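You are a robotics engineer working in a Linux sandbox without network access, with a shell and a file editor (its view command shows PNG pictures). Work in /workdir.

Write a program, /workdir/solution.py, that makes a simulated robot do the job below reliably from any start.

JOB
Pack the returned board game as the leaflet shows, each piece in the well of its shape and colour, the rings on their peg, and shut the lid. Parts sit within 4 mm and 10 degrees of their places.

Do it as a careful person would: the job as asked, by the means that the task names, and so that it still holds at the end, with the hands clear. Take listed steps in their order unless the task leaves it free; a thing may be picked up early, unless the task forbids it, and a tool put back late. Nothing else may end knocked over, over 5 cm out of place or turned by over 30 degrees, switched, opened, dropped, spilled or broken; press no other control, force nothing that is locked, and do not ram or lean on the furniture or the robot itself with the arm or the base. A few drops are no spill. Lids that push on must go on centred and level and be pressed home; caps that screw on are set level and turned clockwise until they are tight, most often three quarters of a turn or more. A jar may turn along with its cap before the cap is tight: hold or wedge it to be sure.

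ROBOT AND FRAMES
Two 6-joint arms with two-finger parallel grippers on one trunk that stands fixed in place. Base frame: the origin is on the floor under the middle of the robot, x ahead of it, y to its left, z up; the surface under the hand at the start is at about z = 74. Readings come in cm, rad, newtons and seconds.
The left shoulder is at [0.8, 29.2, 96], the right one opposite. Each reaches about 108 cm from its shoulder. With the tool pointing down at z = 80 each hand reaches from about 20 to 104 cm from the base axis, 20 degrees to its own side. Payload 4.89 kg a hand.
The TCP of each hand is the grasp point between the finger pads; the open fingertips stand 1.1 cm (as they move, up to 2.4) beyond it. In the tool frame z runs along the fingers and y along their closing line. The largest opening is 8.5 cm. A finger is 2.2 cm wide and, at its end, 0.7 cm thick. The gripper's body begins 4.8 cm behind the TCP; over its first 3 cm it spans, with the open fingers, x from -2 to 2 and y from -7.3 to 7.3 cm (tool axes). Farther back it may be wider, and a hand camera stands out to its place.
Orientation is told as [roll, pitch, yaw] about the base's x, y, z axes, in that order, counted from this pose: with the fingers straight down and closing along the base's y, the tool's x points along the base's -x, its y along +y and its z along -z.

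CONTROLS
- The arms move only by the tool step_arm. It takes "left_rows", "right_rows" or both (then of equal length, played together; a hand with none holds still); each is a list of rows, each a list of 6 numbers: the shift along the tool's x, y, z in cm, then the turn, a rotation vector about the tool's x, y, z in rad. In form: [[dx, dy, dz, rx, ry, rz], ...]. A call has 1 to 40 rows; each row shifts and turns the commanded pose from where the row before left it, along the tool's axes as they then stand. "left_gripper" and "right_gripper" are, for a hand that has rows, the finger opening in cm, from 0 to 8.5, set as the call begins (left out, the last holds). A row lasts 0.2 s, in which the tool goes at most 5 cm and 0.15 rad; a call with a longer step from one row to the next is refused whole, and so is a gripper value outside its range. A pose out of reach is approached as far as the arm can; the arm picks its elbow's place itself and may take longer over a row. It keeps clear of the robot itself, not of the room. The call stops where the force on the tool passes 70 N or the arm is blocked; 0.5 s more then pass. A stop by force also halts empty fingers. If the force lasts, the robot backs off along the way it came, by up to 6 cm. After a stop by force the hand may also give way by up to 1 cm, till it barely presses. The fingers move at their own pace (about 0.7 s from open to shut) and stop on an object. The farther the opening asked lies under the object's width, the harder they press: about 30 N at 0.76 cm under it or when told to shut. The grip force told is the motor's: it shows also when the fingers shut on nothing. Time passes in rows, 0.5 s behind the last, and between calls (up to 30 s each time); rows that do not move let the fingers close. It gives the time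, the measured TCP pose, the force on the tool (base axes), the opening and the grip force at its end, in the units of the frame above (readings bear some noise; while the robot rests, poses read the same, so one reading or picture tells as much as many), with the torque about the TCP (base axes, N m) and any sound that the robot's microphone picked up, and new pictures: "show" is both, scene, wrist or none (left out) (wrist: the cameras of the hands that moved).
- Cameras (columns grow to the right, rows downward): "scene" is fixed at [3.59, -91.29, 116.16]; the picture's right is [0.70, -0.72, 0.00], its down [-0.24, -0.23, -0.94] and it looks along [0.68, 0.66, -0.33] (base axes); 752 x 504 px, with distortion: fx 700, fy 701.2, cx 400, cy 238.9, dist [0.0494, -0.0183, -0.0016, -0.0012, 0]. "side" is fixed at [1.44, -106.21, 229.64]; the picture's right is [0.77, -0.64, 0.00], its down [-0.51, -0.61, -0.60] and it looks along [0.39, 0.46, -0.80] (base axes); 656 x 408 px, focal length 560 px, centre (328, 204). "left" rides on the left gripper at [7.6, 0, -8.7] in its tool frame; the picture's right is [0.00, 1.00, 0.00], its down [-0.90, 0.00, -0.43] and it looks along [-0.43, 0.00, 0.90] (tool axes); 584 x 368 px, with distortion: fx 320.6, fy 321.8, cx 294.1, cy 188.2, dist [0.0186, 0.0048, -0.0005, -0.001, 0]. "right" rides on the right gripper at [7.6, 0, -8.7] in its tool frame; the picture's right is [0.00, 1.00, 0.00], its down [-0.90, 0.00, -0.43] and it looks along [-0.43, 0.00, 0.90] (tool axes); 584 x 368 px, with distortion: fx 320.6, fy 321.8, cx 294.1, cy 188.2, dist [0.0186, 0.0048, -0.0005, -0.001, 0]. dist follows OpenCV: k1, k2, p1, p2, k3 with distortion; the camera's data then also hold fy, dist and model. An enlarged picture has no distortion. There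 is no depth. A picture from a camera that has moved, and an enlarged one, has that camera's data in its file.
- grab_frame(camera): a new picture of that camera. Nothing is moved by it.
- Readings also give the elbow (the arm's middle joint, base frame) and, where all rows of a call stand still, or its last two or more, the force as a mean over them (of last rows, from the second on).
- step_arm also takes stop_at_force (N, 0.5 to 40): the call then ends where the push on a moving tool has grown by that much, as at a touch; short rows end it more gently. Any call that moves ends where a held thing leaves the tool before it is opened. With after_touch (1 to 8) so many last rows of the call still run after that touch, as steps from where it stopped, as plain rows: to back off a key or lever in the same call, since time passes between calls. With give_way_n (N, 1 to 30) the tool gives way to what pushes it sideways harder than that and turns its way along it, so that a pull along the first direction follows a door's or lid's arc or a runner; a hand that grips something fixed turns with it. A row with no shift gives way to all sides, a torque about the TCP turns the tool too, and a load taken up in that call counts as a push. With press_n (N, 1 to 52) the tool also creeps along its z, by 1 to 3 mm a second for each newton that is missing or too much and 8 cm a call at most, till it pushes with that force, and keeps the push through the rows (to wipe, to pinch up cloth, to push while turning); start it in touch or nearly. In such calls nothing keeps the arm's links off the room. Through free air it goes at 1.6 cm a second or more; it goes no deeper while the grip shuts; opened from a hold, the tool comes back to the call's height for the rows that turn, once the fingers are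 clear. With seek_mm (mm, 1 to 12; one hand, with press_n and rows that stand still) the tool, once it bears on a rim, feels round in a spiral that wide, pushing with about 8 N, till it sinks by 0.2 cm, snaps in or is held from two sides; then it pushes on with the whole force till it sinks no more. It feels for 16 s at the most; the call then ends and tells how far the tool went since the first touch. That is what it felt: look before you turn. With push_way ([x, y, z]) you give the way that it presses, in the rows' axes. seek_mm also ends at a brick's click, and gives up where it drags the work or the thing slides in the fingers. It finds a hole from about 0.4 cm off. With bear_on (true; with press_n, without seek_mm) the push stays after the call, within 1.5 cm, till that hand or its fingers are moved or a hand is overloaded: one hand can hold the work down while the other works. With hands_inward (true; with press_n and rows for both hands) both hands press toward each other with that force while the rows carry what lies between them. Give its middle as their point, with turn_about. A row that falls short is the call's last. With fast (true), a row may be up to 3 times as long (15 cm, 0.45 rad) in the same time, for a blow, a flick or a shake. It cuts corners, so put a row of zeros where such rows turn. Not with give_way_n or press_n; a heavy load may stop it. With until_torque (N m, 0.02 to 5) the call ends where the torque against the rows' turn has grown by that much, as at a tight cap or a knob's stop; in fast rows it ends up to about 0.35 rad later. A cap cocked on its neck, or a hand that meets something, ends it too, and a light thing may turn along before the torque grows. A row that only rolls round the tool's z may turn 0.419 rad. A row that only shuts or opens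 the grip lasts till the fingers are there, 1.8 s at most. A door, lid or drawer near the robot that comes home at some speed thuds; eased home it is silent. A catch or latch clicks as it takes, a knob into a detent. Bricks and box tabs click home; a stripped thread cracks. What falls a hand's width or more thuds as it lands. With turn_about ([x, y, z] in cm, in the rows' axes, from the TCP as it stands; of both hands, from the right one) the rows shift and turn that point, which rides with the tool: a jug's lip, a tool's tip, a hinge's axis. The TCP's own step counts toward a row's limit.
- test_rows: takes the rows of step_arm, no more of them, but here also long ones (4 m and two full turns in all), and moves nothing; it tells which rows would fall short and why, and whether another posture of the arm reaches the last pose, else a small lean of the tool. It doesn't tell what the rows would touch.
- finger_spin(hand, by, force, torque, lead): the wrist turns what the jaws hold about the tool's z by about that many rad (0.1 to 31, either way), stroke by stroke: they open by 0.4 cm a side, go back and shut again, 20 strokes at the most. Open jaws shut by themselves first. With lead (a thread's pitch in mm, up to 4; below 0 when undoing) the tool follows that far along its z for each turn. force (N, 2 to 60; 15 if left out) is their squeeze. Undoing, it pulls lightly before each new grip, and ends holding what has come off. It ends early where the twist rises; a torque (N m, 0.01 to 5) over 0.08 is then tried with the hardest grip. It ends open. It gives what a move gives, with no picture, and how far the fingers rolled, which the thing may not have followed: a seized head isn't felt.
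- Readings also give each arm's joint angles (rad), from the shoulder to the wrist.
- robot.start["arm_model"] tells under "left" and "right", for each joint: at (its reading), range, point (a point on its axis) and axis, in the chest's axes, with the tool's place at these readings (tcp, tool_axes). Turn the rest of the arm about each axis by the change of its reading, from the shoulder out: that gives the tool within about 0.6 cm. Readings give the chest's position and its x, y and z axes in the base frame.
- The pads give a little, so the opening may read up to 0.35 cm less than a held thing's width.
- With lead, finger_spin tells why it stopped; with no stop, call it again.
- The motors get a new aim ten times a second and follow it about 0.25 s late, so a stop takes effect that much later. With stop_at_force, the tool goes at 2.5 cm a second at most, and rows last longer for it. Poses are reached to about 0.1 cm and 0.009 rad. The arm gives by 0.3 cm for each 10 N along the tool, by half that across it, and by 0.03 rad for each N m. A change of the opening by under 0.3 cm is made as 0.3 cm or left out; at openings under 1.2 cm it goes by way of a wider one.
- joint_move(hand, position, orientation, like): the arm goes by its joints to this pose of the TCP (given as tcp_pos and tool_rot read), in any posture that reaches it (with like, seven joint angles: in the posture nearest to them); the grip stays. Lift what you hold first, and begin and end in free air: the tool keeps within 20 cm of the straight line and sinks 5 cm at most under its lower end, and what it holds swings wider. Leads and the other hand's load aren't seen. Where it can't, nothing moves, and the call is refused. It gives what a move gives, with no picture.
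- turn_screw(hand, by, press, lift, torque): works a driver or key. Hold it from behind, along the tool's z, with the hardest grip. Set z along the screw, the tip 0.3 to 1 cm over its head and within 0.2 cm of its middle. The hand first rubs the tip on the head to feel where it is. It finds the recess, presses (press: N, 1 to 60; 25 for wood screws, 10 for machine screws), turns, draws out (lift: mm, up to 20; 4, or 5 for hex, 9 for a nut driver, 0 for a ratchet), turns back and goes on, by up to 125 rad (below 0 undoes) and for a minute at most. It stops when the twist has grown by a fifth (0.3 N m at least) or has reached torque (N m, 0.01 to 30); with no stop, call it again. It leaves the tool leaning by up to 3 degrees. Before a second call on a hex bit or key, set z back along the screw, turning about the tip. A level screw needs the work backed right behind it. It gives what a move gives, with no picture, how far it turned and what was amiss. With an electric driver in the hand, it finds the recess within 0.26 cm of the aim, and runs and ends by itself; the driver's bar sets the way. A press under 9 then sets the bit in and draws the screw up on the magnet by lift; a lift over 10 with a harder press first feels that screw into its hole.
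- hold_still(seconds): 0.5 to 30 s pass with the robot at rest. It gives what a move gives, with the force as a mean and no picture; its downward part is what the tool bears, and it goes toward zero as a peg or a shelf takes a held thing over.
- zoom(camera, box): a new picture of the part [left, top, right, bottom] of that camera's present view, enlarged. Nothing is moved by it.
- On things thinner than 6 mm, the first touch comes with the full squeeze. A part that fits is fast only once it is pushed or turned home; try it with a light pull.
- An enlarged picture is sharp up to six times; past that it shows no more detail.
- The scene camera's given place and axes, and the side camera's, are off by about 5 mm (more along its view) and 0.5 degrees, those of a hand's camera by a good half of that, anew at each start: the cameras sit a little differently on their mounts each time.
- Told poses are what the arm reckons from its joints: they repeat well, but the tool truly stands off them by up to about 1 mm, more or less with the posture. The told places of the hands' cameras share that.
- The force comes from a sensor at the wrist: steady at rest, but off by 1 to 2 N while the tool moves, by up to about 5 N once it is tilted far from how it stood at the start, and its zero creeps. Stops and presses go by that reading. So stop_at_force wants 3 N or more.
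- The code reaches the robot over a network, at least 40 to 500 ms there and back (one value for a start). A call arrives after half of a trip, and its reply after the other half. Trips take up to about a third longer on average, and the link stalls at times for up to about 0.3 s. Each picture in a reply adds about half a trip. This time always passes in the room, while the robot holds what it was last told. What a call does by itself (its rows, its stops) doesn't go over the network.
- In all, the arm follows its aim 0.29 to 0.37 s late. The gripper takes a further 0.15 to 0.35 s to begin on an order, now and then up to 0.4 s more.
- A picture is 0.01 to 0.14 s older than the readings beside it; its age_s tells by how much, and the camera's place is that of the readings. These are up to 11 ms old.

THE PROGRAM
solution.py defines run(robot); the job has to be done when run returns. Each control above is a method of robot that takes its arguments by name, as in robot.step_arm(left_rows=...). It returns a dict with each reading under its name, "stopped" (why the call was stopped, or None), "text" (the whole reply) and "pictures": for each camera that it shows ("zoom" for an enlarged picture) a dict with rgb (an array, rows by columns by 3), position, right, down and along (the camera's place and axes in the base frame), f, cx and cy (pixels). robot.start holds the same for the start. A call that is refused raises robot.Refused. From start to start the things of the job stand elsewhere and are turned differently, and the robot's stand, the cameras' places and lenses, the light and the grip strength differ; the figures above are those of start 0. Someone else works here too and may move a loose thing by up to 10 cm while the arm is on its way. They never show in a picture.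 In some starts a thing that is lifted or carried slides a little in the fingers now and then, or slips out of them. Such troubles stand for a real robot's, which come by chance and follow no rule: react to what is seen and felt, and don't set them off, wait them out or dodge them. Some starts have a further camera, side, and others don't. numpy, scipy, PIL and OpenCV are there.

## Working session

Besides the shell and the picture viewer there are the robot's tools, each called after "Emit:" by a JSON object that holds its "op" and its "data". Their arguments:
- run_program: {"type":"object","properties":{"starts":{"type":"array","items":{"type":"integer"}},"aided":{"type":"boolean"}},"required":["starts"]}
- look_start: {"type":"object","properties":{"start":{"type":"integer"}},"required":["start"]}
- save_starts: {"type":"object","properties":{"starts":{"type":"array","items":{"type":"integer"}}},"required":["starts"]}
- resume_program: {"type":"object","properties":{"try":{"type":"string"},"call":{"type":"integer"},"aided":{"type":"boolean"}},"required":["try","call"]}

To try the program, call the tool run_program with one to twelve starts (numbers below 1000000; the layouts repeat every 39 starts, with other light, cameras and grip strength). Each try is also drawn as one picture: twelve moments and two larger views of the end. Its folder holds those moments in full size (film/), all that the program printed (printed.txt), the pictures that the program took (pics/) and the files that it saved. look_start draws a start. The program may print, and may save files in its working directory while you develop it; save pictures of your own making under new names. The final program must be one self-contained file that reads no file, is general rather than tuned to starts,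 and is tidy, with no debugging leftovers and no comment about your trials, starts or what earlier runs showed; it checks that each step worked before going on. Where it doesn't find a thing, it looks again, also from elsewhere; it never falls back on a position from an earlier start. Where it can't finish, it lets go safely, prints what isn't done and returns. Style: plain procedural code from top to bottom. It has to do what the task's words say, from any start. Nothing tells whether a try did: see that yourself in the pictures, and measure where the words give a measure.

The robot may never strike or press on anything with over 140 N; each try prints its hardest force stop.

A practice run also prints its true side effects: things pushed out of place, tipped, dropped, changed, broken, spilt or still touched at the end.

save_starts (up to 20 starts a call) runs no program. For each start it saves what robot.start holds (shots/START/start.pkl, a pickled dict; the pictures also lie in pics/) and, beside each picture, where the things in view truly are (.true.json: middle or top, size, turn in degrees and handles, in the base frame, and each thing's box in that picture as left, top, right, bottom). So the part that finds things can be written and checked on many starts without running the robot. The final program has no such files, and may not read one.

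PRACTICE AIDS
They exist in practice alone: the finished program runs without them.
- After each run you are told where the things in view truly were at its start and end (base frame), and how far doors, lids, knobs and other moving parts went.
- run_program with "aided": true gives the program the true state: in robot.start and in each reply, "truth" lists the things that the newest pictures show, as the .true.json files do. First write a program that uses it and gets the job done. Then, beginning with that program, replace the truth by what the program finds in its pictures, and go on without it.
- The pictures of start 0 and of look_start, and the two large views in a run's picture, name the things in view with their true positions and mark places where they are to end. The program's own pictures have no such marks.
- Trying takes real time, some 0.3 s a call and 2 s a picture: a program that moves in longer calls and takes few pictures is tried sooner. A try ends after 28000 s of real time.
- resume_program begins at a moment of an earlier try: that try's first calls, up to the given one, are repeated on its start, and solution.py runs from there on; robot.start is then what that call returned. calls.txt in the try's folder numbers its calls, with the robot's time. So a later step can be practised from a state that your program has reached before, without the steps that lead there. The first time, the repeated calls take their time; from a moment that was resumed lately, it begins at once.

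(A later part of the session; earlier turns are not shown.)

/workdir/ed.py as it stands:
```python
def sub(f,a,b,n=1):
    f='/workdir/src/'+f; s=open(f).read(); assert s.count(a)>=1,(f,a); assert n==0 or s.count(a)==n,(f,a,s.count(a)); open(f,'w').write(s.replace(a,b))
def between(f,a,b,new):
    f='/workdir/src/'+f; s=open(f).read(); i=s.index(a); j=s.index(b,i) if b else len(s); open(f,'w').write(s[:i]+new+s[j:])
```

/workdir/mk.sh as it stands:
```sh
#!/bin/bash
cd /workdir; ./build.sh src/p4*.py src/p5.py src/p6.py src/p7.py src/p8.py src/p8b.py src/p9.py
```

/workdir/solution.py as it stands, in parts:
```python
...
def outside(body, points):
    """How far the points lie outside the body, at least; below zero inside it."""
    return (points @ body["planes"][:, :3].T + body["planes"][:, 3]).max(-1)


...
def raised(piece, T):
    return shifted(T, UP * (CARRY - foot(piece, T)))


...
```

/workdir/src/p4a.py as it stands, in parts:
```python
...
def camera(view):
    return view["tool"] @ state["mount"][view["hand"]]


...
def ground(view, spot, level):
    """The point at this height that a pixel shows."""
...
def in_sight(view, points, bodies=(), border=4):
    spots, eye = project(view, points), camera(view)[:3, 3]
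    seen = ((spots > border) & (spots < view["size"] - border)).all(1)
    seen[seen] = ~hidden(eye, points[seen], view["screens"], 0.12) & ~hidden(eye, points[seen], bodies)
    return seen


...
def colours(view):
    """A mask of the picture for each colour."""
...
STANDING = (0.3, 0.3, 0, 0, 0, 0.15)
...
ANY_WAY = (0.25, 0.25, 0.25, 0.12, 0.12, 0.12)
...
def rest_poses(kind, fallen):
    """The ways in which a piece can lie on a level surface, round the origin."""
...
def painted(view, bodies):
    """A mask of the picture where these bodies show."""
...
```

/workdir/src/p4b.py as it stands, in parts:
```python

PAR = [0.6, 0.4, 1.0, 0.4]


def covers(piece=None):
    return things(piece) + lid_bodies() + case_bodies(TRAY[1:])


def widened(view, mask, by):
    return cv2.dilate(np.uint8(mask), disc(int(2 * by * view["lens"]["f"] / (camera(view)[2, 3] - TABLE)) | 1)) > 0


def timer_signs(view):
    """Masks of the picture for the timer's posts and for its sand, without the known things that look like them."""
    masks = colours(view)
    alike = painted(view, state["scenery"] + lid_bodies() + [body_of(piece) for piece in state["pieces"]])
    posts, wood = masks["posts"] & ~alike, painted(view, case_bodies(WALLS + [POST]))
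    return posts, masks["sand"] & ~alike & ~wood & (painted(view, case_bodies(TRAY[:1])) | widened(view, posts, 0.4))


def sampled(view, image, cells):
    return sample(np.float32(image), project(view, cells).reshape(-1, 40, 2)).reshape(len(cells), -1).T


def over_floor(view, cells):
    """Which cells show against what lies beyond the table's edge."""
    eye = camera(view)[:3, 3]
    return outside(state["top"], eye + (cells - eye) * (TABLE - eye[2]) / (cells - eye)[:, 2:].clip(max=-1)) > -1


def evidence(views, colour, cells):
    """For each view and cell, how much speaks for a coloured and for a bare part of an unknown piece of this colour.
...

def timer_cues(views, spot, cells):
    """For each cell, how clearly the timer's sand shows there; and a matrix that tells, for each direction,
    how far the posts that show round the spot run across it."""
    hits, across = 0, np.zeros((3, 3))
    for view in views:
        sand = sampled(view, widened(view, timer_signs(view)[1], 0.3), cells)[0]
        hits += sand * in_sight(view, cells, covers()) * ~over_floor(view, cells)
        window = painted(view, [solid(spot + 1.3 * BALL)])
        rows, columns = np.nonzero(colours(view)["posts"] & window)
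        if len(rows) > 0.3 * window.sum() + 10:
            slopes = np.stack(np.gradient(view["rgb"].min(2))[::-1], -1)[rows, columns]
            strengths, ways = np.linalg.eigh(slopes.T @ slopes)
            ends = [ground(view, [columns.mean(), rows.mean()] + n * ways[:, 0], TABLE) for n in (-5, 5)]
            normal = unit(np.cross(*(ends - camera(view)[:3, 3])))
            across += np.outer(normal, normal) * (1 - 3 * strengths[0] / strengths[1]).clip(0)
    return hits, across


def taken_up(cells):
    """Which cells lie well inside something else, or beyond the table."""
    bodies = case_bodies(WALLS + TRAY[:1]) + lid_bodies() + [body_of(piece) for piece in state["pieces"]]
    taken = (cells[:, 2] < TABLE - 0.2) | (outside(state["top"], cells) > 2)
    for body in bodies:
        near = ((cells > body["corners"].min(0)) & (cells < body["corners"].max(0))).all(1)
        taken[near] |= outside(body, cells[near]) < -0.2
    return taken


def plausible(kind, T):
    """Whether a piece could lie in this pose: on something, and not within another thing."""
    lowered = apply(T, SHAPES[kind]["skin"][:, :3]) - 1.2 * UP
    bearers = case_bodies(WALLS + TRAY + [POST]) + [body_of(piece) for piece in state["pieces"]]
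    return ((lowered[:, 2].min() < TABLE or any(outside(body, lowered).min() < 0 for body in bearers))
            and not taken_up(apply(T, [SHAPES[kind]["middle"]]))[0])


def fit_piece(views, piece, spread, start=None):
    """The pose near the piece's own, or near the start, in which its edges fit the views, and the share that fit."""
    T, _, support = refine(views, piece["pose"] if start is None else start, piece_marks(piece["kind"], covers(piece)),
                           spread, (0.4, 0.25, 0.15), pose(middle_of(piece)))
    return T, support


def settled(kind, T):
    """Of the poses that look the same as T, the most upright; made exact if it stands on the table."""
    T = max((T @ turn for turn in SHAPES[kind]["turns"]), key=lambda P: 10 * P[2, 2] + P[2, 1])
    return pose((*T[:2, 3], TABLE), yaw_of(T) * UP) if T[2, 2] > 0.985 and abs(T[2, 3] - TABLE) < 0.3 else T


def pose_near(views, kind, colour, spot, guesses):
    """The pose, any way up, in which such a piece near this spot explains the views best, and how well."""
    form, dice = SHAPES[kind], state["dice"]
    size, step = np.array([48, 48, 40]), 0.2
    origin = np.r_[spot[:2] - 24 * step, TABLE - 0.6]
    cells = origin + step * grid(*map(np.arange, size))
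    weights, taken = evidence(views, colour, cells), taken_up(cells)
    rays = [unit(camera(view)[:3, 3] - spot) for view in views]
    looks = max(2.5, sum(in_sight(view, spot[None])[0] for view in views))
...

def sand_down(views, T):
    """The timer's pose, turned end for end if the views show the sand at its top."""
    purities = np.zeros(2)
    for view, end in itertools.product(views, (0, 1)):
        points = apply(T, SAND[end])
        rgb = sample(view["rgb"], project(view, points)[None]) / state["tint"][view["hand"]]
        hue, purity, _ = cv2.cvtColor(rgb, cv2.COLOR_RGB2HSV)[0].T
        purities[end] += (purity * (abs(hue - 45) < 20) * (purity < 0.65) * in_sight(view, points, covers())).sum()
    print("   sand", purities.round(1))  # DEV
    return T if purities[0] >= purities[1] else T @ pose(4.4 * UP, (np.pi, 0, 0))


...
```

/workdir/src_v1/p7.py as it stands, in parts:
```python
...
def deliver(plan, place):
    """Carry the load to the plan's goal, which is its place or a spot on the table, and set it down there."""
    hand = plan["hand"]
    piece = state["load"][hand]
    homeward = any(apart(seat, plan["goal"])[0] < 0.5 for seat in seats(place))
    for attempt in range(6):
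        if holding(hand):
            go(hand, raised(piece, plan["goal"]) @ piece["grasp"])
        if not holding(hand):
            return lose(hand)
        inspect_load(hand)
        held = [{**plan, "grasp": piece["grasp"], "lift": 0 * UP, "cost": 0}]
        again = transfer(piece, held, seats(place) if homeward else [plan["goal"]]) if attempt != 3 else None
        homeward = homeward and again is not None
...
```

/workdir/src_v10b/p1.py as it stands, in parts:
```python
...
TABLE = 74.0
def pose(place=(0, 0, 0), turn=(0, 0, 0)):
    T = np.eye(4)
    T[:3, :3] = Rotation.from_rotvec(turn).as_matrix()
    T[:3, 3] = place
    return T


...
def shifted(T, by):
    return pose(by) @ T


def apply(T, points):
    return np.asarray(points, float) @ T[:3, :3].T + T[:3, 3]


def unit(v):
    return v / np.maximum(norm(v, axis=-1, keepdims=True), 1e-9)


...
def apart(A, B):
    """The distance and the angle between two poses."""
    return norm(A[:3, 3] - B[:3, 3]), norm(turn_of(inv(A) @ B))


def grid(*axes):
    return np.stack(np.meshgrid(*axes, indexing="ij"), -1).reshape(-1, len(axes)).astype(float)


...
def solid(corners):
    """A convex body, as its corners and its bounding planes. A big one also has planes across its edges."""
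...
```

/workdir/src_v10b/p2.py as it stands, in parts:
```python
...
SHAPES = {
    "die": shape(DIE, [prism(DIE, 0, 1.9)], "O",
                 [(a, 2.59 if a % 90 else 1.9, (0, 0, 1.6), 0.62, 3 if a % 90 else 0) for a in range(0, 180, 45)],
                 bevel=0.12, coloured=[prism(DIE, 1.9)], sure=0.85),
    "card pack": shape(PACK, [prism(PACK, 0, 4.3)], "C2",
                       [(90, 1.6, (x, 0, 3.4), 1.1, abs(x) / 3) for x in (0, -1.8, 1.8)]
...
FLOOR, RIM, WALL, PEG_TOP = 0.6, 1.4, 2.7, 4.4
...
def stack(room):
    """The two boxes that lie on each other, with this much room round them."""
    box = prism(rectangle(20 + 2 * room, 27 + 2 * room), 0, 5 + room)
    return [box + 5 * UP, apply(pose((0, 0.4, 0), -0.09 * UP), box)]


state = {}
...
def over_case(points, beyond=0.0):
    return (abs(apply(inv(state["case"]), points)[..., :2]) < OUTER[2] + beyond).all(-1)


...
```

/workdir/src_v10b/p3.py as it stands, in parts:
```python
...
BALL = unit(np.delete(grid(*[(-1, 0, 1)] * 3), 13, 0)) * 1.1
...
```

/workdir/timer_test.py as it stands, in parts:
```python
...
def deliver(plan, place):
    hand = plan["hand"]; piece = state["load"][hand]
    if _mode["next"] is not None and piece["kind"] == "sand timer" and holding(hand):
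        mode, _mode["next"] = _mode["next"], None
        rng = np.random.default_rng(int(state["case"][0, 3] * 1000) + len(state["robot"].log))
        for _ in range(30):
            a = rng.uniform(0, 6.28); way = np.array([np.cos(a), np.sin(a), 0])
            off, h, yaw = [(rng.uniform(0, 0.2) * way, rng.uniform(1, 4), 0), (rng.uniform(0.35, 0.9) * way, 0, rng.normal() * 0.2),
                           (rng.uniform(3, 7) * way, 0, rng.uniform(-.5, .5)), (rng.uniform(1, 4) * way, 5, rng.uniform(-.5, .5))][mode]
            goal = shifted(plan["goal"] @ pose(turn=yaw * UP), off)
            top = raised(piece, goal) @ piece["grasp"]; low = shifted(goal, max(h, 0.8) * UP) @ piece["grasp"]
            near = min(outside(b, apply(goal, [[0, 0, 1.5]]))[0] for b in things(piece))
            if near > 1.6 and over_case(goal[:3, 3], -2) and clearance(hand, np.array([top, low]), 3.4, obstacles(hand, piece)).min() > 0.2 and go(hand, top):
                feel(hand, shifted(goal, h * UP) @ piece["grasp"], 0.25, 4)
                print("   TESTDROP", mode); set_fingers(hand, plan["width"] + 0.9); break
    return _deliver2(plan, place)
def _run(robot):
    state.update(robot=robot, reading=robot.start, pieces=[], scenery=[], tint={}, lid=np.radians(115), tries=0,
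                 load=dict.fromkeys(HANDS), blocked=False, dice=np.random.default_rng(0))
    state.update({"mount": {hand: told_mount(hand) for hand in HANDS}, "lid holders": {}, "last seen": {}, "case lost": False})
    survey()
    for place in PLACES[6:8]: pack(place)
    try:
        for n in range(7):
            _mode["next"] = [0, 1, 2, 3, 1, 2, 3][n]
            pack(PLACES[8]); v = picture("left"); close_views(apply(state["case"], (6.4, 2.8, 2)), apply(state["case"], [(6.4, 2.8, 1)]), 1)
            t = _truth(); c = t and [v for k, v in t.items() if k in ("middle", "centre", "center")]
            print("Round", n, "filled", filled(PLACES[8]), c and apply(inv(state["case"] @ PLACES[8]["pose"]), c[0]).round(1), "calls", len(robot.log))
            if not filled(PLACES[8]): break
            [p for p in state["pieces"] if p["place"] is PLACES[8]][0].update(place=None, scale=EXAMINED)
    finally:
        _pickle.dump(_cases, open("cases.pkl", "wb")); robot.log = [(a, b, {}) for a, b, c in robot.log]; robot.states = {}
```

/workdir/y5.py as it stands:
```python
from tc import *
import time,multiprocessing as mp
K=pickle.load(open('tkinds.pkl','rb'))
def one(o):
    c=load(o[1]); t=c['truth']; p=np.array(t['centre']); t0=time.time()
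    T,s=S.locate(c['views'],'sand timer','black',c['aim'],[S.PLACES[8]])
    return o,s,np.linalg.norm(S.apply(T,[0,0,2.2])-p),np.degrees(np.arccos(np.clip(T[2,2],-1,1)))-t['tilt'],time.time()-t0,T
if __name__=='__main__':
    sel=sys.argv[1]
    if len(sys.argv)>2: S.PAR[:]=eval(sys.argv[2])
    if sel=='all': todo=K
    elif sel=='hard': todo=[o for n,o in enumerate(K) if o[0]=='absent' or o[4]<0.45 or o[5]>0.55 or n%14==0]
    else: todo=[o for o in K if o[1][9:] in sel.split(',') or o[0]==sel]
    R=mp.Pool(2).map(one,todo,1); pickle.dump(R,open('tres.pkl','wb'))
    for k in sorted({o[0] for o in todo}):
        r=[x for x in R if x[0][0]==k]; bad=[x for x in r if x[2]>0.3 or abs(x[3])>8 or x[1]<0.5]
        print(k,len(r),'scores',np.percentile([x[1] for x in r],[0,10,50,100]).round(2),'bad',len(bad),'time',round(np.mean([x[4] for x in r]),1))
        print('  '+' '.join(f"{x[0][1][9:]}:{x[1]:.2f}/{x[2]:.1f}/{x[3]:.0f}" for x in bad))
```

```bash
cd /workdir; cat > z5.py <<'E'
from ed import *
sub('p4b.py','PAR = [0.6, 0.4, 1.0, 0.4]\n\n\n','')
between('p4b.py','def timer_cues(','def taken_up(','''def timer_cues(views, spot, cells):
    """For each cell, in how many views the timer's sand shows there; and a matrix that tells for a direction
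    how far it runs across the posts that show round the spot."""
    hits, across = 0, np.zeros((3, 3))
    for view in views:
        sand = sampled(view, widened(view, timer_signs(view)[1], 0.3), cells)[0]
        hits += sand * in_sight(view, cells, covers()) * ~over_floor(view, cells)
        window = painted(view, [solid(spot + 1.3 * BALL)])
        rows, columns = np.nonzero(colours(view)["posts"] & window)
        if len(rows) > 0.3 * window.sum() + 10:
            slopes = np.stack(np.gradient(view["rgb"].min(2))[::-1], -1)[rows, columns]
            strengths, ways = np.linalg.eigh(slopes.T @ slopes)
            ends = [ground(view, [columns.mean(), rows.mean()] + n * ways[:, 0], TABLE) for n in (-5, 5)]
            normal = unit(np.cross(*(ends - camera(view)[:3, 3])))
            across += np.outer(normal, normal) * (1 - 3 * strengths[0] / strengths[1]).clip(0)
    return hits, across / max(1, np.trace(across))


''')
between('p4b.py','def pose_near(','def sand_down(','''def merits_near(views, kind, colour, spot):
    """A function that tells, for middles and turns of such a piece near this spot, how well the colours agree."""
    form, size, step = SHAPES[kind], np.array([48, 48, 40]), 0.2
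    origin = np.r_[spot[:2] - 24 * step, TABLE - 0.6]
    cells = origin + step * grid(*map(np.arange, size))
    weights, taken = evidence(views, colour, cells), taken_up(cells)
    rays = [unit(camera(view)[:3, 3] - spot) for view in views]
    looks = max(2.5, sum(in_sight(view, spot[None])[0] for view in views))
    if kind == "sand timer":
        sand, across = timer_cues(views, spot, cells)
        sand = uniform_filter(sand.reshape(size), 3).ravel()

    def cell_of(points):
        return np.ravel_multi_index(np.moveaxis(np.int32((points - origin) / step + 0.5), -1, 0), size, "clip")

    def merits(middles, turns):
        R = turns.as_matrix()
        index = cell_of((form["skin"][:, :3] - form["middle"]) @ R.transpose(0, 2, 1) + middles[:, None])
        total = 4 * (sum(((ray @ R) @ form["skin"][:, 3:].T).clip(0) * weight[np.int8(form["bare"]), index]
                         for ray, weight in zip(rays, weights)) / looks - taken[index]).mean(1)
        if kind != "sand timer":
            return total
        axes = R[:, :, 2]
        hits = np.maximum(*(sand[cell_of(middles + end * axes)] for end in (-1.1, 1.1)))
        return 0.6 * total + 0.4 * np.tanh(hits / 1.5) - np.sqrt((axes @ across * axes).sum(1).clip(0, 0.16))

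    return merits


def pose_near(views, kind, colour, spot, guesses):
    """The pose, any way up, in which such a piece near this spot explains the views best, and how well.

    The timer is as dark as the case, so for it the edges count most, and standing poses are tried as well.
    """
    form, dice, merits = SHAPES[kind], state["dice"], merits_near(views, kind, colour, spot)

    def merit(T):
        return merits(apply(T, [form["middle"]]), Rotation.from_matrix([T[:3, :3]]))[0]

    middles, turns = spot + 0.6 * dice.normal(size=(3000, 3)), Rotation.from_quat(dice.normal(size=(3000, 4)))
    best = np.argsort(-merits(middles, turns))[:50]
    for spread in np.geomspace(0.5, 0.05, 14):
        steps = spread * dice.normal(size=(50, 20, 6)) * (np.arange(20) > 0)[:, None]
        parents, steps = np.repeat(best, 20), steps.reshape(-1, 6)
        middles, turns = middles[parents] + steps[:, :3], Rotation.from_rotvec(steps[:, 3:]) * turns[parents]
        scores = merits(middles, turns)
        best = 20 * np.arange(50) + scores.reshape(50, 20).argmax(1)
    starts = []
    for n in best[np.argsort(-scores[best])]:
        T = pose(middles[n], turns[n].as_rotvec()) @ pose(-form["middle"])
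        if len(starts) < 8 and all(min(apart(T @ turn, known)[1] for turn in form["turns"]) > 0.3 for known in starts):
            starts.append(settled(kind, T))
    below = *middles[scores.argmax(), :2], TABLE + FLOOR * over_case(spot)
    starts += sorted((shifted(T, below) for T in rest_poses(kind, True)), key=merit)[-3:]
    guesses = [T for T in guesses if norm(apply(T, form["middle"]) - spot) < 2]
    trials = [(T, ANY_WAY, 0) for T in starts + guesses]
    if kind == "sand timer":
        levels = (FLOOR, RIM) if over_case(spot) else (0,)
        guesses += [shifted(T, (*below[:2], TABLE + level)) for T in rest_poses(kind, False) for level in levels]
        trials += [(T, STANDING, 0.1) for T in guesses]
    fits = []
    for start, spread, bonus in trials:
        T, support = fit_piece(views, {"kind": kind, "pose": start}, spread)
        score = merit(T) + support + bonus - 0.8 * (not plausible(kind, T))
        fits.append((score + support * (kind == "sand timer"), T, score))
    _, T, score = max(fits, key=lambda fit: fit[0])
    return settled(kind, T), score / 2


''')
E
python3 z5.py; export OMP_NUM_THREADS=1; sed -i 's/^    if len(sys.argv)>2: S.PAR.*$//' y5.py; (time python3 y5.py all) > o1.txt 2>&1 &
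sleep 575
```

```text
(no output)
```

```bash
cd /workdir; for i in $(seq 56); do grep -q real o1.txt && break; sleep 10; done; cat o1.txt
```

```text
absent 12 scores [0.17 0.28 0.37 0.43] bad 12 time 12.9
  2_7:0.43/0.2/13 2_9:0.43/0.5/6 6_6:0.32/22.4/-14 6_8:0.39/23.0/-23 7_11:0.37/40.3/-41 7_12:0.35/41.9/-25 7_13:0.36/39.9/-50 7_14:0.36/41.5/-16 9_11:0.39/31.5/-35 9_12:0.27/29.3/-21 9_14:0.17/31.0/-78 9_15:0.37/29.9/-70
case_lying 98 scores [0.63 0.68 0.75 0.81] bad 3 time 6.5
  1_22:0.68/0.2/10 9_0:0.64/0.4/13 9_6:0.67/0.2/9
case_up 43 scores [0.57 0.61 0.67 0.76] bad 1 time 13.1
  108_20:0.57/0.4/6
table_lying 79 scores [0.38 0.7  0.76 0.84] bad 2 time 3.1
  6_7:0.41/21.3/-29 6_9:0.38/21.8/-12
table_up 2 scores [0.82 0.82 0.85 0.88] bad 0 time 2.7
  

real	13m35.029s
user	24m51.817s
sys	1m17.621s
```

```bash
cd /workdir; cat > z6.py <<'E'
from ed import *
sub('p4b.py','''        return 0.6 * total + 0.4 * np.tanh(hits / 1.5) - np.sqrt((axes @ across * axes).sum(1).clip(0, 0.16))
''','''        askew = np.sqrt((axes @ across * axes).sum(1).clip(0, 0.16))
        return 0.6 * total + 0.4 * np.tanh(hits / 1.5) - askew - 0.1
''')
E
python3 z6.py; python3 - <<'E'
s=open('/workdir/timer_test.py').read()
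s=s.replace('''(rng.uniform(1, 4) * way, 5, rng.uniform(-.5, .5))][mode]''','''(rng.uniform(1, 4) * way, 5, rng.uniform(-.5, .5)),
                           (rng.uniform(11, 20) * way, 6, rng.uniform(-.5, .5))][mode]''')
s=s.replace('''            top = raised(piece, goal)''','''            if mode == 4: goal = goal @ pose(turn=(*rng.normal(size=2) * 0.3, 0))
            top = raised(piece, goal)''')
s=s.replace('''over_case(goal[:3, 3], -2) and''','''(over_case(goal[:3, 3], -2) if mode < 4 else not over_case(goal[:3, 3], 1) and outside(state["top"], goal[:3, 3]) < -9) and''')
s=s.replace('range(7)','range(6)').replace('[0, 1, 2, 3, 1, 2, 3][n]','[4, 2, 3, 0, 4, 1][n]')
open('/workdir/timer_test.py','w').write(s)
E
rm -f runs/039*/cases.pkl; cp -r src src_v11; BUDGET=1500 ./mk.sh; cat timer_test.py >> solution.py; python3 -m py_compile solution.py && echo ok; ./fin.sh /tmp/f.py; python3 lint.py /tmp/f.py
```

```text
ok
UNDEFINED play_rows refusal
2288 lines
```

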